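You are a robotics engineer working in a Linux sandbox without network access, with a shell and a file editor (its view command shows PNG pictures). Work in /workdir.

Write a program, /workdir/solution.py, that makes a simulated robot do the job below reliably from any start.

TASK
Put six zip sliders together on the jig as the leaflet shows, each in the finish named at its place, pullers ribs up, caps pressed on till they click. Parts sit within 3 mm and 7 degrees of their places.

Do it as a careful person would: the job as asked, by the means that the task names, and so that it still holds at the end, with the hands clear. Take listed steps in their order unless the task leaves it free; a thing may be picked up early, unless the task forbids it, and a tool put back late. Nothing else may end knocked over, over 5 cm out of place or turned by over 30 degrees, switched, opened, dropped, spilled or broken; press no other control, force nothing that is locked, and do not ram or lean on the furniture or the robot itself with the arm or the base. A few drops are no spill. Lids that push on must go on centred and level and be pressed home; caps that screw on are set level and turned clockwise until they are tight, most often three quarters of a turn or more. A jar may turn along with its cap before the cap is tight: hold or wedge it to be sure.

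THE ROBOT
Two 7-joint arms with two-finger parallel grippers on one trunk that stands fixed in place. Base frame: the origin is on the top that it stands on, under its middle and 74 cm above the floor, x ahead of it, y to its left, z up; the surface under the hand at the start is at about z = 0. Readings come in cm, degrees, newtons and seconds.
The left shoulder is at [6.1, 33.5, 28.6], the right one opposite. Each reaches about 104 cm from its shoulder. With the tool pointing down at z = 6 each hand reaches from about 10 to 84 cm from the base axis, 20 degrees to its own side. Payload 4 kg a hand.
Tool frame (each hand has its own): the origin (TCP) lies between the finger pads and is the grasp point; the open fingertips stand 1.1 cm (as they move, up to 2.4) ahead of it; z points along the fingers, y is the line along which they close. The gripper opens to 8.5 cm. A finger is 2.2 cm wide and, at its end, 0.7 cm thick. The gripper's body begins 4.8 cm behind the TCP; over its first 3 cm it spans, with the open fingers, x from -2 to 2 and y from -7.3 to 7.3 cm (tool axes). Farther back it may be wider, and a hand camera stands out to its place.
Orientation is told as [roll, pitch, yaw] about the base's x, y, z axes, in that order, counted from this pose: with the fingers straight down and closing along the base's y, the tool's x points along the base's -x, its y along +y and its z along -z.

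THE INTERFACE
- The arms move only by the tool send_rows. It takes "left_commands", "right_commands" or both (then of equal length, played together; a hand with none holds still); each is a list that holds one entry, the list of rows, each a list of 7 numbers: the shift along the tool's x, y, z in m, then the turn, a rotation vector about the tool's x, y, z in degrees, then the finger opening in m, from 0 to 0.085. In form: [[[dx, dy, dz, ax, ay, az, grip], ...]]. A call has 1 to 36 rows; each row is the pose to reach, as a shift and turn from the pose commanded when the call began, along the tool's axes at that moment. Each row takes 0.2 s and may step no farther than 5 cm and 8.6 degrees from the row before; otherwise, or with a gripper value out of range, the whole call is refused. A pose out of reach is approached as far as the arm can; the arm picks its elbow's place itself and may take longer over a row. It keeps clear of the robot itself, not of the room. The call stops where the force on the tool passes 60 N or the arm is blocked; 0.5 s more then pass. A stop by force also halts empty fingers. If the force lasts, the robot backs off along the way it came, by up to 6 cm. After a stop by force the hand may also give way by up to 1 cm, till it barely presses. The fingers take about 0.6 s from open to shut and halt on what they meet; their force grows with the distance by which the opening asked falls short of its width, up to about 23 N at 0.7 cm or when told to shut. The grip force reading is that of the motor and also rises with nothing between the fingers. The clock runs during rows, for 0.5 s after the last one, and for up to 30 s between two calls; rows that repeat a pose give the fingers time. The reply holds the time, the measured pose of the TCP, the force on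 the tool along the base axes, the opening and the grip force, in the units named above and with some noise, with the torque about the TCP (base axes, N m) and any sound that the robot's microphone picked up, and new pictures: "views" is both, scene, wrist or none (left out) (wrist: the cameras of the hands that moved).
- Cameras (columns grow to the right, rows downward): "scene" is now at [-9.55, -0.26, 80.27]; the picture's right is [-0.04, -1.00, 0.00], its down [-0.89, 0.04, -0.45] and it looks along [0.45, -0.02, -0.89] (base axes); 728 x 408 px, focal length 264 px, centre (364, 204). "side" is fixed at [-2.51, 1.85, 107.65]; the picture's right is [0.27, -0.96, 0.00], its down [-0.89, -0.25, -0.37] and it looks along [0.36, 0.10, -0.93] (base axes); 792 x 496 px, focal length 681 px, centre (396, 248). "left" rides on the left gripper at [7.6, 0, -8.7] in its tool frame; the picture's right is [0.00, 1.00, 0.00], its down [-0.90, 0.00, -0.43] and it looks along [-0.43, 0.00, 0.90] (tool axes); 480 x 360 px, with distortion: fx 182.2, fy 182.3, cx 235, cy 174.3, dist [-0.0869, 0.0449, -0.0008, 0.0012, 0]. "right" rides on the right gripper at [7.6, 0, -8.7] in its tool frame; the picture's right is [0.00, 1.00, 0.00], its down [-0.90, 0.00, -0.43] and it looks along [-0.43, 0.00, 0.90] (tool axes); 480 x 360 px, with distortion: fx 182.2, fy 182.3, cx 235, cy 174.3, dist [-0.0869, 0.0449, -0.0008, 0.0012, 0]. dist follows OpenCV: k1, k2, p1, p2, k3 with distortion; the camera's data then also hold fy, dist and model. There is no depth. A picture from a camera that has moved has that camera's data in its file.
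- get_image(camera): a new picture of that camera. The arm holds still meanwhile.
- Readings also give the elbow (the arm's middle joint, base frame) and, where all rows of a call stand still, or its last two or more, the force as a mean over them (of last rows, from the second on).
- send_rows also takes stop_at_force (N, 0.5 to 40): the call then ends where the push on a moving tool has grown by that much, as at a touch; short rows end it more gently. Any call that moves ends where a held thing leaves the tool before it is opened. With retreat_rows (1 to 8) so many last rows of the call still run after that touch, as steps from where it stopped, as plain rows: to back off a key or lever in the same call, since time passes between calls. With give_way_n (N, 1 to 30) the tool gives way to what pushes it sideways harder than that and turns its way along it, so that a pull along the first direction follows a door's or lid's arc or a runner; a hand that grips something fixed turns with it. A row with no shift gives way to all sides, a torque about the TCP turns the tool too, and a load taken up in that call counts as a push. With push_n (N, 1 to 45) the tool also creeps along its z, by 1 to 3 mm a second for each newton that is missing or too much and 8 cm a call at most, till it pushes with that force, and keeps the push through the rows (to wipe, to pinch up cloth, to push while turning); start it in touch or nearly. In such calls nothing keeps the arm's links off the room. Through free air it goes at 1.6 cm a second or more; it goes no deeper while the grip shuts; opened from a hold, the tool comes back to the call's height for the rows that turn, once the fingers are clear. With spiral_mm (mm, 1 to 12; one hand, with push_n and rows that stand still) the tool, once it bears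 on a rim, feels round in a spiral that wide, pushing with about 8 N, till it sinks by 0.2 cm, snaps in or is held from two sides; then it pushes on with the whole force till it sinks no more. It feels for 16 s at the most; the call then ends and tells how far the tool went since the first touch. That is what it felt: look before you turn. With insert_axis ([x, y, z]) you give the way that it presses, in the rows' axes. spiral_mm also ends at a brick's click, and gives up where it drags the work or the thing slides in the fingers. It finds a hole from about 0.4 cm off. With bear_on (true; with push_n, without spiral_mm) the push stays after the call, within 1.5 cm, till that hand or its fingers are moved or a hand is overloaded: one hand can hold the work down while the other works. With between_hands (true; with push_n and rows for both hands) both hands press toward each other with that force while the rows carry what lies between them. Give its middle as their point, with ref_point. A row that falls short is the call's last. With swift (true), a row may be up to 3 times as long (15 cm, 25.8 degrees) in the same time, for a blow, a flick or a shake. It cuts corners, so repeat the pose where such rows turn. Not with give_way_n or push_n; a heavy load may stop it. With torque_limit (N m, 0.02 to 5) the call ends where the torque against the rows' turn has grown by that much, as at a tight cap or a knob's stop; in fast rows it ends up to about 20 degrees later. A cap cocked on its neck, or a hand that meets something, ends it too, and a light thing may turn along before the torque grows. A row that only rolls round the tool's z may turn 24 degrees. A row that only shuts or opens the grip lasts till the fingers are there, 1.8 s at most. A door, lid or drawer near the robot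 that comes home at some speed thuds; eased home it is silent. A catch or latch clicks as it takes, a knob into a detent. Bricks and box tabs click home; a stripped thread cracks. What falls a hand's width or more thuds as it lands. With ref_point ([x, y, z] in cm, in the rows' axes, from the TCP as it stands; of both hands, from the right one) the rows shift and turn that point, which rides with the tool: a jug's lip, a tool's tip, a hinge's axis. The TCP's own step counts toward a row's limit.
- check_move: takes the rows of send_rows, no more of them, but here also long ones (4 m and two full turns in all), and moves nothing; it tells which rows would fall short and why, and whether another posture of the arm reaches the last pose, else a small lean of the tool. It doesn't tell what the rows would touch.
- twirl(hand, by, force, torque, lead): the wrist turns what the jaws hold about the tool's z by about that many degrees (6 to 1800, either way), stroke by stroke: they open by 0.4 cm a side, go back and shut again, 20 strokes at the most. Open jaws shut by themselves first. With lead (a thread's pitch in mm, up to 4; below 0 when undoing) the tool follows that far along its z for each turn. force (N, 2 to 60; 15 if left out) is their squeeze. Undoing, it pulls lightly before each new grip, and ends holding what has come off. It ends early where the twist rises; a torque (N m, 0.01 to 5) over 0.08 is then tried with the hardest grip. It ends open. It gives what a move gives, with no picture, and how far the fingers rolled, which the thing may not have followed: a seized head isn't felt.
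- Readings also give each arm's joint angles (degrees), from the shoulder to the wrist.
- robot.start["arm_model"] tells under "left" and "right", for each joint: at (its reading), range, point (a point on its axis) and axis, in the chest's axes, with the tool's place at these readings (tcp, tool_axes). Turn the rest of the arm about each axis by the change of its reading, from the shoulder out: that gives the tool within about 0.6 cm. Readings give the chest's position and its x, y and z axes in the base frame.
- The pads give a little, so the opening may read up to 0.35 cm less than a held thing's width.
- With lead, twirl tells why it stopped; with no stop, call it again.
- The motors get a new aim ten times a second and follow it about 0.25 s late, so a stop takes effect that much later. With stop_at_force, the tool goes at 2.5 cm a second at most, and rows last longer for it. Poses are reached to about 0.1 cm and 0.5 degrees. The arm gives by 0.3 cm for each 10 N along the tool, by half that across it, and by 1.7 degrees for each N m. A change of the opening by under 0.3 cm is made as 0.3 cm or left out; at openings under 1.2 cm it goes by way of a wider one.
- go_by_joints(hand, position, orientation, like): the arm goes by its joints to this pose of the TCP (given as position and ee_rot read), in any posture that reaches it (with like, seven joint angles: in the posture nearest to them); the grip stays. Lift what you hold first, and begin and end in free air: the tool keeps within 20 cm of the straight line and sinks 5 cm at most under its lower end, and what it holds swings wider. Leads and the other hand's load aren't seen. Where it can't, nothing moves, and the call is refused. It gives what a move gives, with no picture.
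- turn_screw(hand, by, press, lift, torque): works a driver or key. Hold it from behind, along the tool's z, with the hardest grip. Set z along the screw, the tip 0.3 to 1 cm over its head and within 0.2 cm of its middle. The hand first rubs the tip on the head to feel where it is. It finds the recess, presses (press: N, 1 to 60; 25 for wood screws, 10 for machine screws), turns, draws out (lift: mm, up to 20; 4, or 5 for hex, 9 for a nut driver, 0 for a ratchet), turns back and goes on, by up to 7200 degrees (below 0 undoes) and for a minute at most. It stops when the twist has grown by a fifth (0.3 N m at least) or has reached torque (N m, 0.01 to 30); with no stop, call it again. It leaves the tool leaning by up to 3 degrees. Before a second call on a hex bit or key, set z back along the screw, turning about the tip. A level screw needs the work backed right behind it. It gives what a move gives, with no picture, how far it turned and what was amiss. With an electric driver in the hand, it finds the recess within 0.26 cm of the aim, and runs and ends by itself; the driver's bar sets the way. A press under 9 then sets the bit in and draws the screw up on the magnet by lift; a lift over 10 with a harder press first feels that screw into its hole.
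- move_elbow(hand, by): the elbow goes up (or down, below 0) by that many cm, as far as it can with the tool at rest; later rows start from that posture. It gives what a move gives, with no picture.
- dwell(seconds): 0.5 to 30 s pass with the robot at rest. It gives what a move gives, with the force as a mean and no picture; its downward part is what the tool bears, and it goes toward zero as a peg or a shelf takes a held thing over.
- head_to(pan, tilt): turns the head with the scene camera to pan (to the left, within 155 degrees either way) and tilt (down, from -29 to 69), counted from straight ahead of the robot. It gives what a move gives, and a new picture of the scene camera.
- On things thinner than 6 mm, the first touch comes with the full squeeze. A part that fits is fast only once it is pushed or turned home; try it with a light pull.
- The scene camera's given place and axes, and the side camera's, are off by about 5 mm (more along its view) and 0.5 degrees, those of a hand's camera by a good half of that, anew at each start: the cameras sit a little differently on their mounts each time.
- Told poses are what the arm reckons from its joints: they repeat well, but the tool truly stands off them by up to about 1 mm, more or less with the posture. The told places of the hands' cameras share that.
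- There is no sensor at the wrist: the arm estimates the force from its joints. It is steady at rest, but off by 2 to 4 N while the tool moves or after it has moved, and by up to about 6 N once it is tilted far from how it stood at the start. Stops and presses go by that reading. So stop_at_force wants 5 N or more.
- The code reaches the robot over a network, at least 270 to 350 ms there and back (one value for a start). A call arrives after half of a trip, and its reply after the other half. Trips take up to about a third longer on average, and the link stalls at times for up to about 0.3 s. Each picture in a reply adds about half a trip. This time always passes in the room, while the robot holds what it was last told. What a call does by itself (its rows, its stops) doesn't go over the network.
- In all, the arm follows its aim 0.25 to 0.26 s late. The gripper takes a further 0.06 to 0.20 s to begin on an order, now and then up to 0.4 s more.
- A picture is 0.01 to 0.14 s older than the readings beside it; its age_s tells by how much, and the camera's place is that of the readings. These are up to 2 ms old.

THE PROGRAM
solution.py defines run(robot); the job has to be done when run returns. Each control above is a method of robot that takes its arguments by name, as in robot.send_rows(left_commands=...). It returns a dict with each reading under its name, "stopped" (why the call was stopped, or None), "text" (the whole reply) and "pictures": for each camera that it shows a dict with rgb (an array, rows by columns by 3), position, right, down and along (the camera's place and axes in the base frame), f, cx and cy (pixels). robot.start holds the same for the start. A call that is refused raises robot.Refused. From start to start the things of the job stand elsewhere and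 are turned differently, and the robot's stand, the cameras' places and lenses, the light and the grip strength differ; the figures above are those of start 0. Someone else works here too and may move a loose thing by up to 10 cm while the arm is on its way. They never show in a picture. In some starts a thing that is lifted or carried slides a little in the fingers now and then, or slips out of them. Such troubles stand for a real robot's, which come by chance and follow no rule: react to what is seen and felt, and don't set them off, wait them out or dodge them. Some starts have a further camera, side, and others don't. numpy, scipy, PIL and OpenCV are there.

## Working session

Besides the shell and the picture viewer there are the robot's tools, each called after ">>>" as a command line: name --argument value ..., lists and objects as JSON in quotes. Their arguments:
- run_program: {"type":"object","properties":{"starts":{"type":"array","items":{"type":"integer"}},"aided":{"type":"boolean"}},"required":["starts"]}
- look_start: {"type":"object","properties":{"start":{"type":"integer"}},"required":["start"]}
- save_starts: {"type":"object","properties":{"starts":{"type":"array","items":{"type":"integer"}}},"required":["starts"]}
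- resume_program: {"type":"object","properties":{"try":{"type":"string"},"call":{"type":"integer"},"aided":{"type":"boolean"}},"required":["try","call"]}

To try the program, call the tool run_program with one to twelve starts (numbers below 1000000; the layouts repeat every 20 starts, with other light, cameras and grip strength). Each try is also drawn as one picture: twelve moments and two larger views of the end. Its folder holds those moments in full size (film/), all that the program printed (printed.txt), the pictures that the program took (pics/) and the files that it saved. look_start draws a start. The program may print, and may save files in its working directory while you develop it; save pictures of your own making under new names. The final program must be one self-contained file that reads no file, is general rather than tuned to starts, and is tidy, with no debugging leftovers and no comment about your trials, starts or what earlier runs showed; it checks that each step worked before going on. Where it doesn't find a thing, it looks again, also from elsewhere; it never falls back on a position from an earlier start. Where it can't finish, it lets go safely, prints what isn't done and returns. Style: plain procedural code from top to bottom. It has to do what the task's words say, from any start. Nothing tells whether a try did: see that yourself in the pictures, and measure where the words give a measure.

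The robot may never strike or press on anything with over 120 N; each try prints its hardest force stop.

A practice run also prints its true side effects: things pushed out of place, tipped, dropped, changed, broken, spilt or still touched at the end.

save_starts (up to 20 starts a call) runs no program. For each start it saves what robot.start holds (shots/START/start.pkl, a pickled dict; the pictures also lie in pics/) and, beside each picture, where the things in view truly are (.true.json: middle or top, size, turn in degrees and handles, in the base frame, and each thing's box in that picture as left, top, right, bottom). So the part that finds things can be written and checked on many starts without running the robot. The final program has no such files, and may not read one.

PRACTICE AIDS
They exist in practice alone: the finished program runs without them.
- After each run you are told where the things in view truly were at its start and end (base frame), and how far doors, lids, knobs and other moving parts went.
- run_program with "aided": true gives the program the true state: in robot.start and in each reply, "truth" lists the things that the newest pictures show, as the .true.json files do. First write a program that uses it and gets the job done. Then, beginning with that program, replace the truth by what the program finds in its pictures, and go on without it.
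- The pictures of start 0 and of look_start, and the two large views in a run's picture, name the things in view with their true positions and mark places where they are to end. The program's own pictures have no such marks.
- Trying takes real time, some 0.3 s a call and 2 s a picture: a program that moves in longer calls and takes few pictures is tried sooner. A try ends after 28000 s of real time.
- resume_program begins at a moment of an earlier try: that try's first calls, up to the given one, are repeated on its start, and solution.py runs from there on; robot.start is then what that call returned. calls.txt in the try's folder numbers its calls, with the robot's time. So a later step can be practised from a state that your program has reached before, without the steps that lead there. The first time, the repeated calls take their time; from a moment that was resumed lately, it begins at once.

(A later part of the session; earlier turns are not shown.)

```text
truly, at the end (base frame, cm): gold slider body middle [31.0, 17.5, 2.7], turned -91.0 degrees; gold slider puller middle [33.7, -10.4, 3.2], turned -90.0 degrees; black slider body middle [31.1, 0.7, 2.7], turned -90.0 degrees; black slider puller middle [33.6, 0.8, 3.2], turned -91.0 degrees; silver slider body middle [31.1, -4.9, 2.7], turned -90.0 degrees; silver slider puller middle [33.6, 6.3, 3.2], turned -91.0 degrees; black slider body middle [31.1, 11.9, 2.7], turned -90.0 degrees; black slider puller middle [33.7, 11.9, 3.2], turned -90.0 degrees; silver slider body middle [31.1, 6.3, 2.7], turned -90.0 degrees; silver slider puller middle [33.8, -4.9, 3.2], turned -90.0 degrees; gold slider body middle [31.0, -10.5, 2.7], turned -90.0 degrees; gold slider puller middle [33.6, 17.5, 3.2], turned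 -90.0 degrees; gold slider cap middle [30.8, 17.5, 3.4], turned -92.0 degrees; black slider cap middle [30.8, 0.7, 3.4], turned -89.0 degrees; silver slider cap middle [30.8, 6.3, 3.4], turned -90.0 degrees; black slider cap middle [30.8, 11.9, 3.4], turned -90.0 degrees
2.0, 4.5, 10.2] w 0.0 
  !! call 578 ['heard: snap']
  press 0.70: -0.01 c578 [30.88, 0.76, 6.2] F [-2.7, 6.6, 17.4] w 0.0 SNAP
PLAN t1538 c579 4 silver cap [25.97, -17.59, 1.29] y-11 t0 left w0.9 o2.5 cost 1.4 lean 0 FIT
  holder [ 0.06 -0.04 -0.  ] [0.47 0.38 0.48]
  seat p241 body [0.03, 0.08, -0.0] [-0.0, -0.0, -0.2] s4.4 [0.68, 0.56, 0.77] T[s [0.03, -0.09, 0.0] y0 t0]
  seat p241 puller [0.06, -0.01, 0.0] [0.2, 0.4, 1.0] s10.1 [0.72, 0.7, 0.65] T[s [0.04, -0.03, 0.06] y0 t0]
  check 0.03 [0.13]
  again p245 [26.0, -17.6] None
lost silver cap [26.0, -17.6, 1.3]
  examine p251 [29.1, -21.3] silver cap [29.61, -21.4, 1.29] y-12 t0 flat s3.5 tr1.9 [0.62, 0.77, 0.62] [0.0, 0.2] 
PLAN t1584 c594 4 silver cap [29.61, -21.4, 1.29] y-12 t0 right w0.9 o2.5 cost 0.8 lean 0 FIT
  holder [0.12 0.04 0.  ] [0.38 0.46 0.49]
  seat p254 body [-0.01, -0.08, 0.0] [0.0, -0.0, -1.6] s4.9 [0.84, 0.63, 0.55] T[s [0.01, -0.01, 0.0] y0 t0]
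  seat p254 puller [0.06, -0.09, 0.0] [-0.0, 0.1, -0.7] s10.9 [0.72, 0.72, 0.62] T[s [0.02, 0.04, 0.06] y0 t0]
  check 0.05 [0.67]
  shut c601 [29.7, -21.38, 3.47] F [-1.0, 0.6, 0.2] w 0.91 
  set (0, 0) 0.44 c607 [30.94, -4.91, 6.02] F [-1.7, -0.6, 9.9] w 0.91 
  press 0.30: 0.12 c612 [30.8, -4.88, 6.33] F [-1.2, -1.8, 9.9] w 0.0 
  !! call 613 ['heard: snap']
  press 0.70: -0.02 c613 [30.79, -4.89, 6.19] F [-2.7, -3.6, 17.9] w 0.0 SNAP
PLAN t1629 c614 5 gold cap [37.99, -30.79, 0.39] y153 t0 right w2.1 o3.2 cost 18.8 lean 0 stop [27.13, -7.65, 2.34] y-150 t0
  check 0.09 [0.75]
  shut c618 [37.59, -31.59, 2.56] F [-0.9, 0.3, 0.8] w 2.11 
  put down c621 [27.61, -8.43, 4.52] F [0.3, 1.2, -0.8] w 2.11 
  again p259 [27.2, -7.7] gold cap [27.19, -7.6, 2.29] y29 t0 flat s3.6 tr2.0 [0.76, 0.64, 0.78] [1.4, -0.2] 
PLAN t1657 c626 5 gold cap [27.19, -7.6, 2.29] y29 t0 right w0.9 o2.5 cost 0.1 lean 0 FIT
  holder [ 0.08 -0.05 -0.  ] [0.32 0.29 0.36]
  seat p262 body [-0.01, -0.03, 0.0] [-0.0, -0.0, -0.6] s6.1 [0.82, 0.62, 0.78] T[g [0.04, 0.03, 0.0] y1 t0]
  seat p262 puller [0.03, 0.04, -0.0] [-1.4, 1.9, -0.6] s11.4 [0.77, 0.69, 0.73] T[g [-0.02, 0.06, 0.06] y0 t0]
  check 0.06 [0.65]
  shut c633 [27.14, -7.62, 4.52] F [-0.2, -0.4, -1.0] w 0.91 
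  set (0, 0) 0.14 c639 [30.76, -10.51, 5.76] F [0.1, 0.7, 3.0] w 0.91 
  press 0.30: 0.09 c644 [30.84, -10.46, 6.3] F [-1.3, -0.4, 10.6] w 0.0 
  !! call 645 ['heard: snap']
  press 0.70: -0.03 c645 [30.85, -10.47, 6.18] F [-1.5, -0.7, 16.5] w 0.0 SNAP
END t 1699.0 calls 646 pictures 264 cpu 150 MB 404

start 111: the program ran to its end; ended at 2003 s after 762 calls; force stops 0; side effects: none; picture: runs/027_start111/film.png
truly, at the start (base frame, cm): gold slider body middle [21.4, 1.9, 1.7], turned -2.0 degrees; gold slider puller middle [44.5, 6.2, 1.9], turned -93.0 degrees; black slider body middle [33.6, 30.9, 1.7], turned 87.0 degrees; black slider puller middle [44.5, -14.6, 1.9], turned -92.0 degrees; silver slider body middle [23.0, 23.1, 1.7], turned -77.0 degrees; silver slider puller middle [44.5, 11.6, 1.9], turned -88.0 degrees; black slider body middle [49.5, 32.6, 1.3], turned -71.0 degrees; black slider puller middle [44.5, 1.2, 1.9], turned -89.0 degrees; silver slider body middle [22.9, 19.1, 1.7], turned 93.0 degrees; silver slider puller middle [44.5, -9.1, 1.9], turned -87.0 degrees; gold slider body middle [35.9, 37.9, 0.8], turned -41.0 degrees; gold slider puller middle [44.5, -4.1, 1.9], turned -91.0 degrees; gold slider cap middle [41.5, -25.2, 1.3], turned 34.0 degrees; black slider cap middle [24.3, -28.5, 1.3], turned 39.0 degrees; silver slider cap middle [34.9, -32.1, 1.3], turned 8.0 degrees; black slider cap middle [34.5, -24.1, 1.3], turned -79.0 degrees
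truly, at the end (base frame, cm): gold slider body middle [31.0, 12.5, 2.7], turned -90.0 degrees; gold slider puller middle [33.7, 12.6, 3.2], turned -89.0 degrees; black slider body middle [31.0, 7.0, 2.7], turned -90.0 degrees; black slider puller middle [33.7, -4.2, 3.2], turned -90.0 degrees; silver slider body middle [31.0, 1.4, 2.7], turned -90.0 degrees; silver slider puller middle [33.7, 1.3, 3.2], turned -90.0 degrees; black slider body middle [31.0, -4.3, 2.7], turned -89.0 degrees; black slider puller middle [33.7, 7.0, 3.2], turned -90.0 degrees; silver slider body middle [31.0, -9.9, 2.7], turned -89.0 degrees; silver slider puller middle [33.6, -9.8, 3.2], turned -90.0 degrees; gold slider body middle [30.9, -15.4, 2.7], turned -90.0 degrees; gold slider puller middle [33.7, -15.4, 3.2], turned -89.0 degrees; gold slider cap middle [30.7, -15.4, 3.4], turned -91.0 degrees; black slider cap middle [30.8, -4.3, 3.4], turned -89.0 degrees; silver slider cap middle [30.8, -9.9, 3.4], turned -89.0 degrees; black slider cap middle [30.8, 7.0, 3.4], turned -89.0 degrees
9, -2.8, 0.6] w 1.76 
  !! call 700 left [32.4, -15.16, 6.58] aim [29.2, -15.3, 5.6] stopped in row 3 (left hand): the held thing left the tool; the comman []
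lost gold body [31.1, -15.3, 4.6]
  seat p266 body [-0.2, -0.04, 0.0] [0.0, 0.0, 2.9] s9.5 [0.68, 0.61, 0.73] T[g [-0.07, -0.12, -0.0] y3 t0]
  examine p266 [30.0, -15.3] gold body [30.97, -15.38, 2.7] y3 t0 flat s9.5 tr2.6 [0.68, 0.61, 0.73] [1.6, -0.3] T[g [-0.07, -0.12, -0.0] y3 t0]
PLAN t1869 c709 5 gold body [30.97, -15.38, 2.7] y3 t0 right w1.7 o3.3 cost 3.1 lean 0 FIT
  seat p269 body [-0.18, -0.05, 0.0] [0.0, 0.0, 2.9] s9.5 [0.67, 0.77, 0.75] T[g [-0.09, -0.11, -0.0] y3 t0]
  again p269 [31.0, -15.4] gold body [30.99, -15.39, 2.7] y3 t0 flat s9.5 tr2.6 [0.67, 0.77, 0.75] [1.5, -0.3] T[g [-0.09, -0.11, -0.0] y3 t0]
PLAN t1880 c712 5 gold body [30.99, -15.39, 2.7] y3 t0 right w1.7 o3.3 cost 3.1 lean 0 FIT
  holder [0.06 0.02 0.  ] [0.44 0.45 0.53]
  check 0.09 [0.91]
  shut c716 [32.42, -15.38, 4.49] F [0.0, -0.7, -0.4] w 1.72 
  lined up c717 [32.44, -15.39, 4.49] F [-0.3, -1.2, 3.2] w 1.72 
  slid short -0.05 c718 [32.63, -15.39, 4.48] F [-3.7, -0.6, 3.6] w 1.72 
  seat p273 body [-0.15, -0.02, 0.0] [-0.0, -0.0, -0.1] s9.0 [0.8, 0.68, 0.7] T[g [0.0, -0.06, -0.0] y0 t0]
  holder [-0.05 -0.02 -0.  ] [0.57 0.47 0.41]
PLAN t1909 c724 5 gold puller [44.67, -14.22, 1.89] y-0 t0 left w1.7 o3.3 cost 6.9 lean 15 FIT
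  holder [-0.04 -0.04 -0.  ] [0.49 0.37 0.44]
  seat p276 body [0.02, 0.03, -0.0] [-0.0, -0.0, -0.6] s7.5 [0.64, 0.7, 0.63] T[g [-0.07, -0.05, -0.0] y0 t0]
  check 0.05 [0.63]
  shut c732 [44.55, -14.22, 4.2] F [0.9, 1.4, -0.1] w 1.72 
  laid c736 [33.51, -15.39, 5.55] F [1.4, 0.9, -0.9] w 1.72 
  seat p280 puller [0.01, -0.01, 0.0] [1.2, 1.4, 0.4] s9.2 [0.73, 0.73, 0.58] T[g [-0.01, -0.03, 0.06] y1 t0]
  holder [ 0.03 -0.03 -0.  ] [0.32 0.35 0.45]
  seat p280 body [-0.07, -0.01, 0.0] [-0.0, -0.0, -1.8] s5.9 [0.72, 0.54, 0.75] T[g [-0.04, -0.03, -0.0] y0 t0]
PLAN t1954 c741 5 gold cap [27.73, 9.2, 2.31] y-178 t0 left w0.9 o1.5 cost 4.3 lean 0 FIT
  check 0.08 [0.63]
  shut c745 [27.7, 9.25, 4.47] F [0.7, 0.7, -0.1] w 0.92 
  set (0, 0) 0.14 c752 [30.84, -15.44, 5.7] F [1.1, 1.7, 2.3] w 0.92 
  press 0.30: 0.14 c757 [30.89, -15.38, 6.35] F [-0.4, 2.8, 8.8] w 0.0 
  press 0.70: 0.12 c758 [30.88, -15.39, 6.33] F [0.0, 4.4, 13.7] w 0.0 
  !! call 759 ['heard: snap']
  press 0.95: -0.02 c759 [30.89, -15.39, 6.19] F [-0.1, 6.0, 17.7] w 0.0 SNAP
END t 1995.4 calls 760 pictures 282 cpu 160 MB 348

start 114: the program ran to its end; ended at 1601 s after 609 calls; force stops 0; side effects: none; picture: runs/027_start114/film.png
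truly, at the start (base frame, cm): gold slider body middle [23.0, 29.2, 1.7], turned -20.0 degrees; gold slider puller middle [44.5, 11.2, 1.9], turned -93.0 degrees; black slider body middle [40.3, 41.7, 0.8], turned -91.0 degrees; black slider puller middle [44.5, -9.6, 1.9], turned -92.0 degrees; silver slider body middle [33.5, 26.9, 1.7], turned 9.0 degrees; silver slider puller middle [44.5, 16.6, 1.9], turned -88.0 degrees; black slider body middle [40.8, 30.4, 1.7], turned 133.0 degrees; black slider puller middle [44.5, 6.2, 1.9], turned -89.0 degrees; silver slider body middle [48.2, 33.5, 1.7], turned 50.0 degrees; silver slider puller middle [44.5, -4.1, 1.9], turned -87.0 degrees; gold slider body middle [28.1, 39.3, 0.8], turned -46.0 degrees; gold slider puller middle [44.5, 0.9, 1.9], turned -91.0 degrees; gold slider cap middle [43.8, -20.4, 1.3], turned 95.0 degrees; black slider cap middle [21.6, -22.8, 1.3], turned 91.0 degrees; silver slider cap middle [32.5, -26.1, 1.3], turned 82.0 degrees; black slider cap middle [29.6, -17.1, 1.3], turned 132.0 degrees
truly, at the end (base frame, cm): gold slider body middle [31.0, 17.5, 2.7], turned -90.0 degrees; gold slider puller middle [33.8, 17.5, 3.2], turned -90.0 degrees; black slider body middle [31.1, 11.9, 2.7], turned -90.0 degrees; black slider puller middle [33.7, 0.7, 3.2], turned -90.0 degrees; silver slider body middle [31.1, 6.3, 2.7], turned -90.0 degrees; silver slider puller middle [33.7, 6.3, 3.2], turned -90.0 degrees; black slider body middle [31.0, 0.8, 2.7], turned -90.0 degrees; black slider puller middle [33.7, 11.9, 3.2], turned -90.0 degrees; silver slider body middle [31.0, -4.9, 2.7], turned -89.0 degrees; silver slider puller middle [33.7, -4.9, 3.2], turned -90.0 degrees;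 gold slider body middle [31.0, -10.5, 2.7], turned -90.0 degrees; gold slider puller middle [33.7, -10.5, 3.2], turned -90.0 degrees; gold slider cap middle [30.8, -10.5, 3.4], turned -89.0 degrees; black slider cap middle [30.7, 0.8, 3.4], turned 89.0 degrees; silver slider cap middle [30.8, 6.3, 3.4], turned 91.0 degrees; black slider cap middle [30.8, 11.9, 3.4], turned 90.0 degrees
72] T[s [-0.07, 0.07, -0.0] y0 t0]
  seat p200 puller [-0.01, -0.05, -0.0] [-1.2, 0.8, 0.2] s10.2 [0.7, 0.62, 0.67] T[s [0.02, 0.13, 0.06] y0 t0]
  check 0.03 [0.64]
  shut c521 [32.44, -26.07, 3.51] F [-1.2, 1.4, -2.2] w 0.93 
  set (0, 0) 0.10 c528 [30.79, 6.27, 5.71] F [-0.9, -1.2, 0.8] w 0.93 
  press 0.30: 0.14 c533 [30.83, 6.25, 6.35] F [-0.4, 0.3, 8.1] w 0.0 
  press 0.70: 0.11 c534 [30.83, 6.26, 6.32] F [-1.8, -0.8, 14.7] w 0.0 
  !! call 535 ['heard: snap']
  press 0.95: 0.01 c535 [30.8, 6.27, 6.22] F [-2.8, -4.6, 19.3] w 0.0 SNAP
PLAN t1431 c536 3 black cap [21.58, -22.79, 1.31] y0 t0 left w0.9 o2.5 cost 1.6 lean 0 FIT
  check 0.03 [0.71]
  shut c541 [21.51, -22.82, 3.58] F [1.7, 2.1, 1.8] w 0.93 
  set (0, 0) 0.11 c547 [30.63, 0.69, 5.78] F [-0.1, 1.8, 3.1] w 0.93 
  press 0.30: 0.09 c552 [30.74, 0.57, 6.3] F [-1.6, 2.4, 11.2] w 0.0 
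  !! call 553 ['heard: snap']
  press 0.70: -0.03 c553 [30.78, 0.55, 6.18] F [-2.5, 4.0, 18.2] w 0.0 SNAP
PLAN t1471 c554 4 silver cap [19.62, -11.99, 0.4] y72 t0 left w2.1 o3.2 cost 16.6 lean 0 stop [27.12, -7.76, 2.34] y-30 t0
  check 0.09 [0.65]
  shut c558 [18.78, -11.74, 2.66] F [0.2, 2.0, 0.3] w 2.07 
  put down c561 [27.57, -7.03, 4.53] F [1.4, 1.9, 1.6] w 2.07 
  again p206 [27.1, -7.8] silver cap [27.07, -7.67, 2.3] y151 t0 flat s3.0 tr1.7 [0.48, 0.67, 0.54] [-0.0, 0.3] 
PLAN t1499 c566 4 silver cap [27.07, -7.67, 2.3] y151 t0 left w0.9 o2.5 cost 1.9 lean 0 FIT
  check 0.09 [0.62]
  shut c570 [27.09, -7.67, 4.5] F [1.1, 0.8, 1.1] w 0.93 
  set (0, 0) 0.47 c577 [30.77, -4.99, 6.07] F [2.6, 4.0, 9.4] w 0.93 
  press 0.30: 0.12 c582 [30.77, -4.96, 6.33] F [-0.1, 4.4, 11.0] w 0.0 
  !! call 583 ['heard: snap']
  press 0.70: -0.00 c583 [30.78, -4.95, 6.21] F [-0.7, 6.6, 17.4] w 0.0 SNAP
PLAN t1537 c584 5 gold cap [43.73, -20.42, 1.31] y-179 t0 right w0.9 o2.5 cost 2.5 lean 0 FIT
  holder [ 0.06  0.02 -0.  ] [0.33 0.53 0.41]
  seat p210 body [-0.04, 0.05, 0.0] [0.0, -0.0, 0.5] s6.1 [0.65, 0.8, 0.69] T[g [0.01, 0.0, -0.0] y0 t0]
  seat p210 puller [0.02, -0.08, -0.0] [0.7, 2.8, 0.7] s11.3 [0.75, 0.66, 0.67] T[g [0.06, 0.11, 0.06] y1 t0]
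  check 0.09 [0.74]
  shut c593 [43.76, -20.38, 3.54] F [0.0, 1.1, -0.1] w 0.93 
  set (0, 0) 0.20 c600 [30.75, -10.52, 5.83] F [0.4, -1.4, 1.7] w 0.93 
  press 0.30: 0.12 c605 [30.76, -10.54, 6.33] F [0.1, -2.0, 9.0] w 0.0 
  !! call 606 ['heard: snap']
  press 0.70: -0.01 c606 [30.76, -10.51, 6.2] F [-2.4, -2.9, 16.1] w 0.0 SNAP
END t 1593.7 calls 607 pictures 212 cpu 109 MB 348

start 117: the program ran to its end; ended at 1663 s after 646 calls; force stops 0; side effects: none; picture: runs/027_start117/film.png
truly, at the start (base frame, cm): gold slider body middle [47.9, 27.6, 1.4], turned 43.0 degrees; gold slider puller middle [44.5, 1.2, 1.9], turned -93.0 degrees; black slider body middle [27.5, 31.9, 0.8], turned 132.0 degrees; black slider puller middle [44.5, -19.6, 1.9], turned -92.0 degrees; silver slider body middle [19.5, 4.1, 1.3], turned -154.0 degrees; silver slider puller middle [44.5, 6.6, 1.9], turned -88.0 degrees; black slider body middle [44.6, 17.8, 1.7], turned -134.0 degrees; black slider puller middle [44.5, -3.8, 1.9], turned -89.0 degrees; silver slider body middle [21.5, 15.1, 1.7], turned -34.0 degrees; silver slider puller middle [44.5, -14.1, 1.9], turned -87.0 degrees; gold slider body middle [40.2, 32.2, 0.8], turned -68.0 degrees; gold slider puller middle [44.5, -9.1, 1.9], turned -91.0 degrees; gold slider cap middle [38.3, -29.3, 1.3], turned -173.0 degrees; black slider cap middle [23.5, -36.5, 1.3], turned 68.0 degrees; silver slider cap middle [34.5, -35.3, 1.3], turned -93.0 degrees; black slider cap middle [29.9, -26.0, 1.3], turned 102.0 degrees
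truly, at the end (base frame, cm): gold slider body middle [31.0, -20.5, 2.7], turned -90.0 degrees; gold slider puller middle [33.7, 7.5, 3.2], turned -90.0 degrees; black slider body middle [31.0, -9.3, 2.7], turned -90.0 degrees; black slider puller middle [33.5, -9.3, 3.2], turned -90.0 degrees; silver slider body middle [30.9, -14.9, 2.7], turned -89.0 degrees; silver slider puller middle [33.7, -3.7, 3.2], turned -90.0 degrees; black slider body middle [31.0, 1.9, 2.7], turned -90.0 degrees; black slider puller middle [33.6, 1.9, 3.2], turned -90.0 degrees; silver slider body middle [31.0, -3.7, 2.7], turned -89.0 degrees; silver slider puller middle [33.6, -14.9, 3.2], turned -89.0 degrees; gold slider body middle [31.0, 7.5, 2.7], turned -89.0 degrees; gold slider puller middle [33.7, -20.5, 3.2], turned -90.0 degrees; gold slider cap middle [30.8, 7.5, 3.4], turned 91.0 degrees; black slider cap middle [30.8, -9.3, 3.4], turned -90.0 degrees; silver slider cap middle [30.6, -14.9, 3.4], turned -89.0 degrees; black slider cap middle [30.8, 1.9, 3.4], turned 90.0 degrees
0.93 
  STRESS drop silver cap [27.24, -14.89, 5.88] y-65 t55
  !! call 580 left [26.05, -12.43, 9.19] aim [25.6, -11.4, 9.9] None ['left hand out of reach, approached as far as the arm can: row 2 (row 2: joint 4 at its end (1 is at the shoulder); short']
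lost silver cap [27.2, -14.9, 4.4]
  examine p226 [27.8, -15.3] silver cap [27.64, -15.51, 2.26] y118 t0 flat s3.8 tr2.1 [0.57, 0.64, 0.52] [0.1, 0.4] T[s [0.06, -0.09, 0.04] y118 t0]
PLAN t1535 c588 4 silver cap [27.64, -15.51, 2.26] y118 t0 right w2.1 o3.7 cost 9.0 lean 0 stop [27.17, -12.07, 2.34] y180 t0
  check 0.1 [0.61]
  shut c592 [27.41, -15.64, 4.42] F [-0.5, 1.0, 0.7] w 2.07 
  put down c595 [27.16, -12.35, 4.55] F [0.5, 2.0, -0.7] w 2.07 
  again p230 [27.2, -12.1] silver cap [27.21, -12.26, 2.28] y-180 t0 flat s3.7 tr2.0 [0.63, 0.55, 0.49] [0.1, 0.3] T[s [-0.01, 0.06, 0.02] y-180 t0]
PLAN t1564 c600 4 silver cap [27.21, -12.26, 2.28] y-180 t0 right w0.9 o2.5 cost 2.5 lean 0 FIT
  holder [-0.03 -0.12  0.  ] [0.33 0.61 0.45]
  seat p233 body [0.02, 0.03, -0.0] [0.0, 0.0, 1.4] s4.5 [0.64, 0.7, 0.62] T[s [0.09, 0.06, -0.0] y0 t0]
  seat p233 puller [0.01, 0.06, -0.0] [1.2, 0.9, 1.2] s10.0 [0.71, 0.61, 0.63] T[s [0.06, 0.02, 0.06] y1 t0]
  check 0.03 [0.7]
  shut c607 [27.22, -12.25, 4.5] F [-0.5, 1.1, -0.7] w 0.93 
  set (0, 0) 0.08 c614 [30.7, -14.95, 5.7] F [0.3, 1.4, 1.3] w 0.93 
  press 0.30: 0.09 c619 [30.84, -14.91, 6.3] F [-1.1, 0.1, 11.0] w 0.0 
  !! call 620 ['heard: snap']
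  press 0.70: -0.02 c620 [30.86, -14.91, 6.19] F [-1.4, 0.9, 16.5] w 0.0 SNAP
PLAN t1610 c621 5 gold cap [45.38, -37.86, 1.32] y69 t0 right w0.9 o2.5 cost 0.5 lean 0 FIT
  holder [ 0.03 -0.    0.  ] [0.35 0.42 0.37]
  seat p237 body [0.03, 0.03, 0.0] [0.0, -0.0, 1.0] s5.5 [0.6, 0.84, 0.61] T[g [0.02, -0.06, -0.0] y0 t0]
  seat p237 puller [0.07, -0.01, -0.0] [0.2, 2.5, 0.4] s12.2 [0.68, 0.75, 0.65] T[g [0.02, -0.13, 0.06] y0 t0]
  check 0.07 [0.65]
  shut c629 [45.39, -37.87, 3.57] F [0.3, 0.6, 1.2] w 0.93 
  set (0, 0) 0.13 c635 [30.78, -20.47, 5.78] F [0.4, 0.6, 5.1] w 0.93 
  !! call 637 ['heard: snap']
  press 0.30: 0.14 c640 [30.79, -20.42, 6.35] F [-0.6, -0.2, 13.6] w 0.0 
  press 0.70: 0.11 c641 [30.8, -20.42, 6.32] F [-2.0, -1.2, 24.5] w 0.0 
  press 0.95: 0.10 c642 [30.83, -20.41, 6.31] F [-2.8, -1.7, 30.3] w 0.0 
  press 1.20: 0.09 c643 [30.84, -20.41, 6.3] F [-2.7, -2.8, 38.5] w 0.0 
  press 1.50: 0.07 c644 [30.87, -20.41, 6.28] F [-3.9, -3.5, 46.8] w 0.0 
END t 1660.5 calls 645 pictures 239 cpu 128 MB 402

start 118: the program ran to its end; ended at 1639 s after 613 calls; force stops 0; side effects: none; picture: runs/027_start118/film.png
truly, at the start (base frame, cm): gold slider body middle [43.2, 27.2, 1.7], turned 49.0 degrees; gold slider puller middle [39.5, 11.2, 1.9], turned -93.0 degrees; black slider body middle [23.2, 34.9, 1.7], turned 99.0 degrees; black slider puller middle [39.5, -9.6, 1.9], turned -92.0 degrees; silver slider body middle [41.2, 34.0, 1.7], turned -37.0 degrees; silver slider puller middle [39.5, 16.6, 1.9], turned -88.0 degrees; black slider body middle [30.9, 27.4, 1.7], turned 118.0 degrees; black slider puller middle [39.5, 6.2, 1.9], turned -89.0 degrees; silver slider body middle [17.7, 26.7, 1.7], turned -71.0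 degrees; silver slider puller middle [39.5, -4.1, 1.9], turned -87.0 degrees; gold slider body middle [30.2, 37.3, 1.4], turned 109.0 degrees; gold slider puller middle [39.5, 0.9, 1.9], turned -91.0 degrees; gold slider cap middle [34.6, -21.2, 1.3], turned 65.0 degrees; black slider cap middle [17.4, -26.0, 1.3], turned 14.0 degrees; silver slider cap middle [26.7, -25.4, 1.3], turned 86.0 degrees; black slider cap middle [25.8, -16.9, 1.3], turned 112.0 degrees
truly, at the end (base frame, cm): gold slider body middle [26.0, 17.5, 2.7], turned -91.0 degrees; gold slider puller middle [28.7, -10.4, 3.2], turned -90.0 degrees; black slider body middle [25.9, 0.7, 2.7], turned -89.0 degrees; black slider puller middle [28.7, 0.8, 3.2], turned -90.0 degrees; silver slider body middle [26.1, -4.8, 2.7], turned -90.0 degrees; silver slider puller middle [28.7, 6.4, 3.2], turned -91.0 degrees; black slider body middle [26.0, 11.9, 2.7], turned -90.0 degrees; black slider puller middle [28.7, 12.0, 3.2], turned -90.0 degrees; silver slider body middle [26.1, 6.4, 2.7], turned -90.0 degrees; silver slider puller middle [28.7, -4.8, 3.2], turned -90.0 degrees; gold slider body middle [26.1, -10.5, 2.7], turned -90.0 degrees; gold slider puller middle [28.6, 17.5, 3.2], turned -90.0 degrees; gold slider cap middle [25.8, -10.5, 3.4], turned 91.0 degrees; black slider cap middle [25.7, 0.7, 3.4], turned -89.0 degrees; silver slider cap middle [25.8, 6.4, 3.4], turned -90.0 degrees; black slider cap middle [25.8, 11.9, 3.4], turned 91.0 degrees
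01, -0.04, 0.0] [0.0, -0.0, -0.5] s6.0 [0.52, 0.88, 0.7] T[g [-0.03, 0.1, 0.0] y0 t0]
  seat p192 puller [-0.05, 0.02, -0.0] [-0.6, 1.9, -1.1] s9.8 [0.74, 0.68, 0.69] T[g [-0.01, 0.05, 0.06] y0 t0]
  check 0.08 [0.67]
  shut c524 [34.58, -21.1, 3.51] F [0.3, 0.3, 0.9] w 0.92 
  STRESS drop gold cap [27.93, -15.46, 5.81] y-95 t0
lost gold cap [27.5, -15.0, 3.6]
  examine p199 [28.1, -14.8] gold cap [27.99, -15.43, 1.31] y81 t0 flat s2.1 tr1.2 [0.67, 0.53, 0.64] [1.4, -0.3] T[g [-0.09, 0.03, -0.01] y-97 t0]
PLAN t1452 c538 5 gold cap [27.99, -15.43, 1.31] y81 t0 right w0.9 o2.5 cost 0.2 lean 0 FIT
  check 0.14 [0.55]
  shut c542 [28.04, -15.4, 3.53] F [-1.3, -1.7, -1.1] w 0.92 
  set (0, 0) 0.44 c548 [25.88, -10.46, 6.06] F [-2.0, -1.4, 11.0] w 0.92 
  press 0.30: 0.13 c553 [25.91, -10.46, 6.34] F [-2.1, -2.7, 14.9] w 0.0 
  !! call 554 ['heard: snap']
  press 0.70: 0.03 c554 [25.92, -10.49, 6.24] F [-2.9, -3.6, 21.8] w 0.0 SNAP
PLAN t1487 c555 4 silver cap [14.84, -13.97, 0.4] y75 t0 left w2.1 o3.7 cost 20.3 lean 20 stop [22.13, -7.61, 2.66] y0 t0
  check 0.14 [0.45]
  shut c560 [14.74, -13.88, 2.76] F [0.3, -0.3, -2.8] w 2.09 
  STRESS drop silver cap [17.05, -12.31, 5.53] y54 t29
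lost silver cap [16.0, -13.1, 3.6]
  examine p207 [18.5, -13.0] silver cap [17.93, -13.1, 1.33] y73 t90 LEAN s5.2 tr2.3 [0.73, 0.48, 0.63] [0.1, 0.3] 
PLAN t1543 c576 4 silver cap [17.93, -13.1, 1.33] y73 t90 left w2.1 o3.7 cost 46.4 lean 0 stop [22.13, -7.61, 4.52] y-30 t25
  check 0.13 [0.62]
  shut c582 [16.79, -12.74, 3.42] F [0.4, -1.5, -0.3] w 2.09 
  put down c586 [23.35, -5.52, 4.3] F [0.6, -2.6, -0.3] w 2.09 
  elbow left [-25.1, 98.3, -77.1, 122.5, 59.5, 27.6, 50.2] [43.39, 51.59, 23.1]
  !! call 590 left [24.43, -3.57, 7.24] aim [24.4, -3.5, 7.2] None ['left hand out of reach, approached as far as the arm can: row 1']
  elbow now [-9.3, 68.4, -42.0, 123.0, -57.9, 28.1, 162.4] [44.3, 40.01, 44.51]
  again p211 [22.1, -7.6] silver cap [22.34, -7.26, 2.29] y150 t0 flat s3.1 tr1.7 [0.44, 0.66, 0.52] [0.0, 0.3] 
PLAN t1593 c593 4 silver cap [22.34, -7.26, 2.29] y150 t0 left w0.9 o2.0 cost 2.3 lean 0 FIT
  check 0.06 [0.66]
  shut c597 [22.25, -7.31, 4.51] F [0.7, -1.4, -0.5] w 0.92 
  set (0, 0) 0.12 c604 [25.8, -4.8, 5.74] F [0.0, -1.0, 1.2] w 0.92 
  press 0.30: 0.12 c609 [25.83, -4.82, 6.33] F [-0.6, 1.4, 8.8] w 0.0 
  !! call 610 ['heard: snap']
  press 0.70: -0.01 c610 [25.78, -4.8, 6.2] F [-2.0, 2.5, 16.0] w 0.0 SNAP
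END t 1630.9 calls 611 pictures 213 cpu 108 MB 341

start 100: the program ran to its end; ended at 1464 s after 571 calls; force stops 0; side effects: none; picture: runs/027_start100/film.png
truly, at the start (base frame, cm): gold slider body middle [51.5, 31.7, 1.3], turned 59.0 degrees; gold slider puller middle [44.5, 11.2, 1.9], turned -93.0 degrees; black slider body middle [31.9, 42.3, 0.8], turned 123.0 degrees; black slider puller middle [44.5, -9.6, 1.9], turned -92.0 degrees; silver slider body middle [45.3, 35.2, 1.7], turned -96.0 degrees; silver slider puller middle [44.5, 16.6, 1.9], turned -88.0 degrees; black slider body middle [44.9, 27.1, 1.7], turned -39.0 degrees; black slider puller middle [44.5, 6.1, 1.9], turned -89.0 degrees; silver slider body middle [22.2, 34.7, 1.7], turned 118.0 degrees; silver slider puller middle [44.5, -4.2, 1.9], turned -87.0 degrees; gold slider body middle [39.6, 41.1, 0.8], turned -130.0 degrees; gold slider puller middle [44.5, 0.9, 1.9], turned -91.0 degrees; gold slider cap middle [43.6, -21.4, 1.3], turned -47.0 degrees; black slider cap middle [25.3, -28.1, 1.3], turned -160.0 degrees; silver slider cap middle [41.8, -30.6, 0.4], turned 96.0 degrees; black slider cap middle [39.8, -22.0, 1.3], turned -3.0 degrees
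truly, at the end (base frame, cm): gold slider body middle [30.9, -10.5, 2.7], turned -90.0 degrees; gold slider puller middle [33.6, -10.5, 3.2], turned -90.0 degrees; black slider body middle [31.0, 0.7, 2.7], turned -90.0 degrees; black slider puller middle [33.7, 0.7, 3.2], turned -90.0 degrees; silver slider body middle [31.0, 6.3, 2.7], turned -90.0 degrees; silver slider puller middle [33.6, 6.3, 3.2], turned -90.0 degrees; black slider body middle [31.1, 11.9, 2.7], turned -90.0 degrees; black slider puller middle [33.7, 11.9, 3.2], turned -91.0 degrees; silver slider body middle [31.0, -4.9, 2.7], turned -90.0 degrees; silver slider puller middle [33.7, -5.0, 3.2], turned -90.0 degrees; gold slider body middle [30.9, 17.5, 2.7], turned -90.0 degrees; gold slider puller middle [33.6, 17.4, 3.2], turned -90.0 degrees; gold slider cap middle [30.6, 17.5, 3.4], turned -90.0 degrees; black slider cap middle [30.7, 0.7, 3.4], turned 89.0 degrees; silver slider cap middle [30.8, -4.9, 3.4], turned 89.0 degrees; black slider cap middle [30.8, 11.9, 3.4], turned -90.0 degrees
6, 5.73] F [-0.7, 1.4, 2.7] w 0.92 
  press 0.30: 0.16 c495 [30.83, 6.16, 6.37] F [-0.8, 2.5, 11.0] w 0.0 
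  !! call 496 ['heard: snap']
  press 0.70: 0.04 c496 [30.82, 6.18, 6.25] F [-2.7, 4.8, 18.9] w 0.0 SNAP
PLAN t1300 c497 3 black cap [25.32, -28.05, 1.3] y111 t0 left w0.9 o2.5 cost 3.6 lean 0 FIT
  elbow left [8.1, 41.7, -57.3, 118.2, 48.5, 47.7, 84.2] [33.41, 29.9, 60.39]
  !! call 498 left [30.82, 6.27, 8.69] aim [30.8, 6.3, 8.7] None ['left hand out of reach, approached as far as the arm can: row 1']
  elbow now [38.3, 28.0, -11.2, 119.2, 8.8, 33.6, 123.4] [21.82, 21.21, 65.79]
  check 0.12 [0.72]
  shut c502 [25.33, -28.11, 3.55] F [-0.9, 1.0, 0.2] w 0.92 
  set (0, 0) 0.44 c509 [30.76, 0.56, 6.09] F [-0.7, 2.6, 9.4] w 0.92 
  press 0.30: 0.16 c514 [30.87, 0.62, 6.37] F [-1.3, 2.6, 9.8] w 0.0 
  !! call 515 ['heard: snap']
  press 0.70: 0.04 c515 [30.85, 0.6, 6.25] F [-1.9, 4.9, 18.2] w 0.0 SNAP
PLAN t1340 c516 4 silver cap [41.75, -30.61, 0.38] y-174 t0 right w2.1 o3.2 cost 14.1 lean 0 stop [27.17, 3.5, 2.34] y180 t0
  check 0.06 [0.59]
  shut c522 [41.83, -30.93, 2.58] F [-1.4, -0.3, -0.8] w 2.08 
  put down c526 [27.24, 3.15, 4.6] F [-1.6, -0.8, -1.4] w 2.08 
  again p204 [27.2, 3.5] silver cap [27.24, 3.43, 2.28] y-0 t0 flat s3.6 tr2.0 [0.68, 0.53, 0.58] [0.0, 0.4] T[s [-0.04, 0.07, 0.02] y-180 t0]
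PLAN t1379 c531 4 silver cap [27.24, 3.43, 2.28] y-0 t0 right w0.9 o2.5 cost 0.3 lean 0 FIT
  holder [0.1  0.03 0.  ] [0.47 0.49 0.51]
  seat p207 body [-0.0, -0.09, -0.0] [-0.0, -0.0, -0.7] s4.5 [0.81, 0.49, 0.57] T[s [-0.08, 0.08, 0.0] y-1 t0]
  seat p207 puller [0.0, -0.1, -0.0] [-1.8, 0.8, -0.8] s11.2 [0.73, 0.65, 0.62] T[s [-0.01, 0.04, 0.06] y0 t0]
  check 0.03 [0.7]
  shut c538 [27.24, 3.45, 4.46] F [-1.3, -0.1, 0.8] w 0.92 
  set (0, 0) 0.41 c544 [30.84, -4.92, 5.99] F [-3.7, 0.6, 8.7] w 0.92 
  press 0.30: 0.10 c549 [30.89, -4.92, 6.31] F [-3.5, -1.5, 11.2] w 0.0 
  !! call 550 ['heard: snap']
  press 0.70: -0.01 c550 [30.87, -4.94, 6.2] F [-5.6, -1.7, 17.0] w 0.0 SNAP
PLAN t1420 c551 5 gold cap [46.07, -27.84, 1.3] y-177 t0 right w0.9 o2.5 cost 2.5 lean 0 FIT
  check 0.04 [0.7]
  shut c555 [46.16, -27.84, 3.57] F [-1.8, 1.7, -1.2] w 0.92 
  set (0, 0) 0.09 c562 [30.71, -10.57, 5.76] F [-1.5, 0.1, -2.0] w 0.92 
  press 0.30: 0.09 c567 [30.79, -10.53, 6.3] F [-3.3, -2.2, 10.3] w 0.0 
  !! call 568 ['heard: snap']
  press 0.70: -0.01 c568 [30.77, -10.53, 6.2] F [-1.2, -3.2, 17.4] w 0.0 SNAP
END t 1456.9 calls 569 pictures 210 cpu 113 MB 405

start 112: the program ran to its end; ended at 2710 s after 551 calls; force stops 0; side effects: none; picture: runs/027_start112/film.png
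truly, at the start (base frame, cm): gold slider body middle [19.7, 5.1, 1.4], turned -125.0 degrees; gold slider puller middle [44.5, 11.2, 1.9], turned -93.0 degrees; black slider body middle [29.3, 41.9, 0.8], turned 116.0 degrees; black slider puller middle [44.5, -9.6, 1.9], turned -92.0 degrees; silver slider body middle [46.3, 30.1, 1.7], turned 10.0 degrees; silver slider puller middle [44.5, 16.6, 1.9], turned -88.0 degrees; black slider body middle [27.4, 26.0, 1.7], turned 117.0 degrees; black slider puller middle [44.5, 6.1, 1.9], turned -89.0 degrees; silver slider body middle [19.7, 12.3, 0.8], turned -171.0 degrees; silver slider puller middle [44.5, -4.2, 1.9], turned -87.0 degrees; gold slider body middle [35.0, 42.4, 0.8], turned 115.0 degrees; gold slider puller middle [44.5, 0.9, 1.9], turned -91.0 degrees; gold slider cap middle [40.8, -20.7, 1.3], turned -156.0 degrees; black slider cap middle [30.0, -26.8, 1.3], turned -153.0 degrees; silver slider cap middle [34.7, -30.6, 0.4], turned -6.0 degrees; black slider cap middle [35.9, -21.5, 1.3], turned -65.0 degrees
truly, at the end (base frame, cm): gold slider body middle [19.7, 5.1, 1.4], turned -125.0 degrees; gold slider puller middle [44.5, 11.2, 1.9], turned -93.0 degrees; black slider body middle [31.0, 0.7, 2.7], turned -89.0 degrees; black slider puller middle [44.5, -9.6, 1.9], turned -92.0 degrees; silver slider body middle [31.0, 17.5, 2.7], turned -90.0 degrees; silver slider puller middle [44.5, 16.6, 1.9], turned -88.0 degrees; black slider body middle [31.0, 11.9, 2.7], turned -90.0 degrees; black slider puller middle [44.5, 6.2, 1.9], turned -89.0 degrees; silver slider body middle [31.0, 6.3, 2.7], turned -89.0 degrees; silver slider puller middle [33.6, 17.6, 3.2], turned -90.0 degrees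; gold slider body middle [43.4, 41.8, 0.8], turned 118.0 degrees; gold slider puller middle [44.5, 0.9, 1.9], turned -91.0 degrees; gold slider cap middle [40.8, -20.7, 1.3], turned -156.0 degrees; black slider cap middle [30.0, -26.8, 1.3], turned -153.0 degrees; silver slider cap middle [34.7, -30.6, 0.4], turned -6.0 degrees; black slider cap middle [35.9, -21.5, 1.3], turned -65.0 degrees
e p309 [30.4, -10.6] silver cap [31.88, -10.7, 2.98] y180 t1 LEAN s1.3 tr0.7 [0.08, 0.73, 0.25] [0.0, 0.3] 
  examine p309 [33.2, -13.4] None
  seat p309 body [-0.88, -0.26, -0.0] [-0.0, -0.0, 1.4] s-3.5 [0.02, 0.01, 0.04] 
  seat p309 body [-0.88, -0.26, -0.0] [-0.0, -0.0, 1.4] s-3.5 [0.02, 0.01, 0.04] 
  examine p309 [33.2, -10.6] silver cap [31.88, -10.7, 2.98] y180 t1 LEAN s1.3 tr0.7 [0.08, 0.73, 0.25] [0.0, 0.3] 
  seat p312 body [-0.79, -0.21, -0.0] [0.0, 0.0, -0.7] s-3.0 [0.01, 0.06, 0.09] 
  examine p312 [31.9, -10.7] None
  seat p312 body [-0.79, -0.21, -0.0] [0.0, 0.0, -0.7] s-3.0 [0.01, 0.06, 0.09] 
  examine p312 [31.9, -10.7] None
  examine p312 [30.4, -7.8] None
  examine p312 [33.2, -7.8] None
  examine p312 [36.0, -10.5] None
  seat p315 body [0.04, -0.1, 0.0] [0.0, -0.0, 0.1] s-2.9 [0.15, 0.16, 0.05] 
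  examine p315 [30.4, -5.0] None
  examine p315 [30.4, -2.2] None
  seat p315 body [0.04, -0.1, 0.0] [0.0, -0.0, 0.1] s-2.9 [0.15, 0.16, 0.05] 
  examine p315 [33.2, -5.0] None
  examine p315 [33.2, -2.2] None
  examine p318 [30.3, 3.4] None
  examine p318 [33.1, 3.4] None
  seat p318 puller [-0.14, -0.03, -0.0] [1.4, 1.4, -0.1] s0.3 [0.25, 0.32, 0.3] 
  examine p318 [33.1, 0.6] None
  examine p321 [30.3, 9.0] None
  examine p321 [33.1, 9.0] None
  examine p324 [30.3, 14.6] None
  examine p324 [33.1, 14.6] None
  examine p327 [30.2, 20.2] None
  examine p327 [33.0, 20.2] None
  examine p330 [36.0, -7.7] None
  examine p330 [36.0, -4.9] None
  seat p333 puller [0.06, 0.08, 0.0] [0.9, 1.1, 1.0] s1.3 [0.25, 0.31, 0.31] 
  examine p333 [35.9, 6.3] None
  examine p333 [35.9, 9.1] None
  examine p333 [35.9, 3.5] None
  seat p336 puller [0.01, 0.09, 0.0] [0.6, 0.7, 1.6] s0.9 [0.23, 0.28, 0.3] 
  examine p336 [35.9, 11.9] None
  examine p336 [35.9, 14.7] None
  examine p336 [36.2, 15.5] None
END t 2704.6 calls 550 pictures 340 cpu 1430 MB 479
Not done: the black puller at place 2 from the left.
Not done: the black cap at place 2 from the left.
Not done: the silver puller at place 3 from the left.
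Not done: the silver cap at place 3 from the left.
Not done: the black puller at place 4 from the left.
Not done: the black cap at place 4 from the left.
Not done: the silver body at place 5 from the left.
Not done: the silver puller at place 5 from the left.
Not done: the silver cap at place 5 from the left.
Not done: the gold body at place 6 from the left.
Not done: the gold puller at place 6 from the left.
Not done: the gold cap at place 6 from the left.

start 108: the program ran to its end; ended at 2369 s after 820 calls; force stops 0; side effects: none; picture: runs/027_start108/film.png
truly, at the start (base frame, cm): gold slider body middle [40.1, 21.8, 1.7], turned -169.0 degrees; gold slider puller middle [39.5, 6.2, 1.9], turned -93.0 degrees; black slider body middle [29.7, 37.8, 0.8], turned -64.0 degrees; black slider puller middle [39.5, -14.6, 1.9], turned -92.0 degrees; silver slider body middle [37.0, 27.3, 1.7], turned -95.0 degrees; silver slider puller middle [39.5, 11.6, 1.9], turned -88.0 degrees; black slider body middle [16.8, 22.1, 1.7], turned -4.0 degrees; black slider puller middle [39.5, 1.1, 1.9], turned -89.0 degrees; silver slider body middle [24.0, 20.4, 1.7], turned 142.0 degrees; silver slider puller middle [39.5, -9.2, 1.9], turned -87.0 degrees; gold slider body middle [23.8, 37.6, 0.8], turned -3.0 degrees; gold slider puller middle [39.5, -4.1, 1.9], turned -91.0 degrees; gold slider cap middle [37.0, -24.1, 1.3], turned -83.0 degrees; black slider cap middle [19.2, -39.9, 0.4], turned -29.0 degrees; silver slider cap middle [32.2, -33.5, 1.3], turned -52.0 degrees; black slider cap middle [29.5, -24.1, 1.3], turned -79.0 degrees
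truly, at the end (base frame, cm): gold slider body middle [26.0, 12.5, 2.7], turned -90.0 degrees; gold slider puller middle [28.7, -15.5, 3.2], turned -91.0 degrees; black slider body middle [26.0, -4.3, 2.7], turned -90.0 degrees; black slider puller middle [28.8, 6.9, 3.2], turned -89.0 degrees; silver slider body middle [26.0, 1.3, 2.7], turned -89.0 degrees; silver slider puller middle [28.7, -9.8, 3.2], turned -91.0 degrees; black slider body middle [26.1, 6.9, 2.7], turned -90.0 degrees; black slider puller middle [28.7, -4.3, 3.2], turned -90.0 degrees; silver slider body middle [26.0, -9.9, 2.7], turned -89.0 degrees; silver slider puller middle [28.7, 1.3, 3.2], turned -90.0 degrees; gold slider body middle [26.1, -15.5, 2.7], turned -90.0 degrees; gold slider puller middle [28.5, 12.5, 3.2], turned -90.0 degrees; gold slider cap middle [25.8, 12.5, 3.4], turned 90.0 degrees; black slider cap middle [25.8, -4.3, 3.4], turned 90.0 degrees; silver slider cap middle [25.8, -9.9, 3.4], turned 91.0 degrees; black slider cap middle [25.8, 6.9, 3.4], turned -89.0 degrees
0.06] y1 t0]
  check 0.05 [0.72]
  shut c736 [22.2, -1.5, 4.54] F [1.9, -0.4, -0.1] w 0.92 
  set (0, 0) 0.14 c742 [25.81, -4.39, 5.78] F [2.1, -0.4, 2.0] w 0.92 
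  press 0.30: 0.11 c747 [25.87, -4.36, 6.32] F [1.8, -0.6, 11.2] w 0.0 
  !! call 748 ['heard: snap']
  press 0.70: 0.01 c748 [25.9, -4.37, 6.22] F [0.5, -2.4, 19.5] w 0.0 SNAP
PLAN t2184 c749 4 silver cap [39.91, -0.15, 1.31] y118 t90 left w2.2 o3.9 cost 58.4 lean 35 stop [22.25, -9.99, 2.42] y-92 t94
PLAN t2184 c749 5 gold cap [39.47, -32.7, 1.3] y141 t0 right w0.9 o2.5 cost 2.6 lean 0 FIT
  holder [0.01 0.02 0.  ] [0.32 0.41 0.38]
  seat p304 body [-0.09, -0.06, -0.0] [0.0, 0.0, -1.5] s6.1 [0.78, 0.53, 0.54] T[g [-0.06, 0.1, 0.0] y1 t0]
  seat p304 puller [0.03, 0.0, 0.03] [-0.1, 1.9, -2.2] s10.3 [0.69, 0.73, 0.58] T[g [-0.02, 0.04, 0.03] y-1 t0]
  check 0.1 [0.74]
  shut c756 [39.45, -32.74, 3.51] F [1.4, 0.6, 1.4] w 0.92 
  set (0, 0) 0.07 c763 [25.79, -15.59, 5.68] F [0.3, 3.2, 2.4] w 0.92 
  !! call 768 ['heard: snap']
  press 0.30: 0.02 c768 [25.84, -15.65, 6.23] F [0.5, -1.3, 11.0] w 0.0 SNAP
PLAN t2232 c769 4 silver cap [39.91, -0.15, 1.31] y118 t90 left w2.2 o3.9 cost 58.4 lean 35 stop [22.25, -9.99, 2.42] y-92 t94
  check 0.24 [0.53]
  shut c776 [39.01, -0.21, 3.71] F [-2.4, 1.7, 1.5] w 2.24 
  !! call 778 left [37.02, -14.07, 5.94] aim [32.4, -21.1, 6.3] stopped in row 11 (left hand): the held thing left the tool; the comma []
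lost silver cap [38.4, -10.6, 3.6]
  examine p312 [39.5, -12.9] silver cap [39.64, -13.59, 1.29] y111 t0 flat s3.5 tr1.9 [0.7, 0.68, 0.64] [0.2, 0.4] T[s [-0.04, -0.01, 0.01] y112 t0]
PLAN t2286 c787 4 silver cap [39.64, -13.59, 1.29] y111 t0 left w2.2 o3.9 cost 23.4 lean 0 stop [22.27, -12.79, 2.61] y-9 t0
  check 0.09 [0.69]
  shut c791 [40.07, -13.62, 3.41] F [-1.4, 1.5, 1.3] w 2.28 
  put down c795 [22.05, -13.24, 4.67] F [-0.3, -0.6, 1.0] w 2.28 
  again p316 [22.3, -12.9] silver cap [22.3, -12.85, 2.28] y171 t0 flat s3.1 tr1.7 [0.57, 0.59, 0.46] [0.1, 0.5] T[s [-0.0, -0.05, 0.02] y-8 t0]
PLAN t2321 c800 4 silver cap [22.3, -12.85, 2.28] y171 t0 left w0.9 o2.5 cost 1.7 lean 0 FIT
  check 0.01 [0.6]
  shut c804 [22.32, -12.84, 4.48] F [-0.9, -0.4, -0.2] w 0.92 
  set (0, 0) 0.09 c811 [25.77, -9.85, 5.69] F [-1.9, -1.8, 3.6] w 0.92 
  press 0.30: 0.12 c816 [25.81, -9.83, 6.33] F [-2.0, 3.0, 10.6] w 0.0 
  !! call 817 ['heard: snap']
  press 0.70: 0.03 c817 [25.79, -9.85, 6.24] F [-2.7, 3.8, 15.0] w 0.0 SNAP
END t 2360.9 calls 818 pictures 318 cpu 310 MB 394
```

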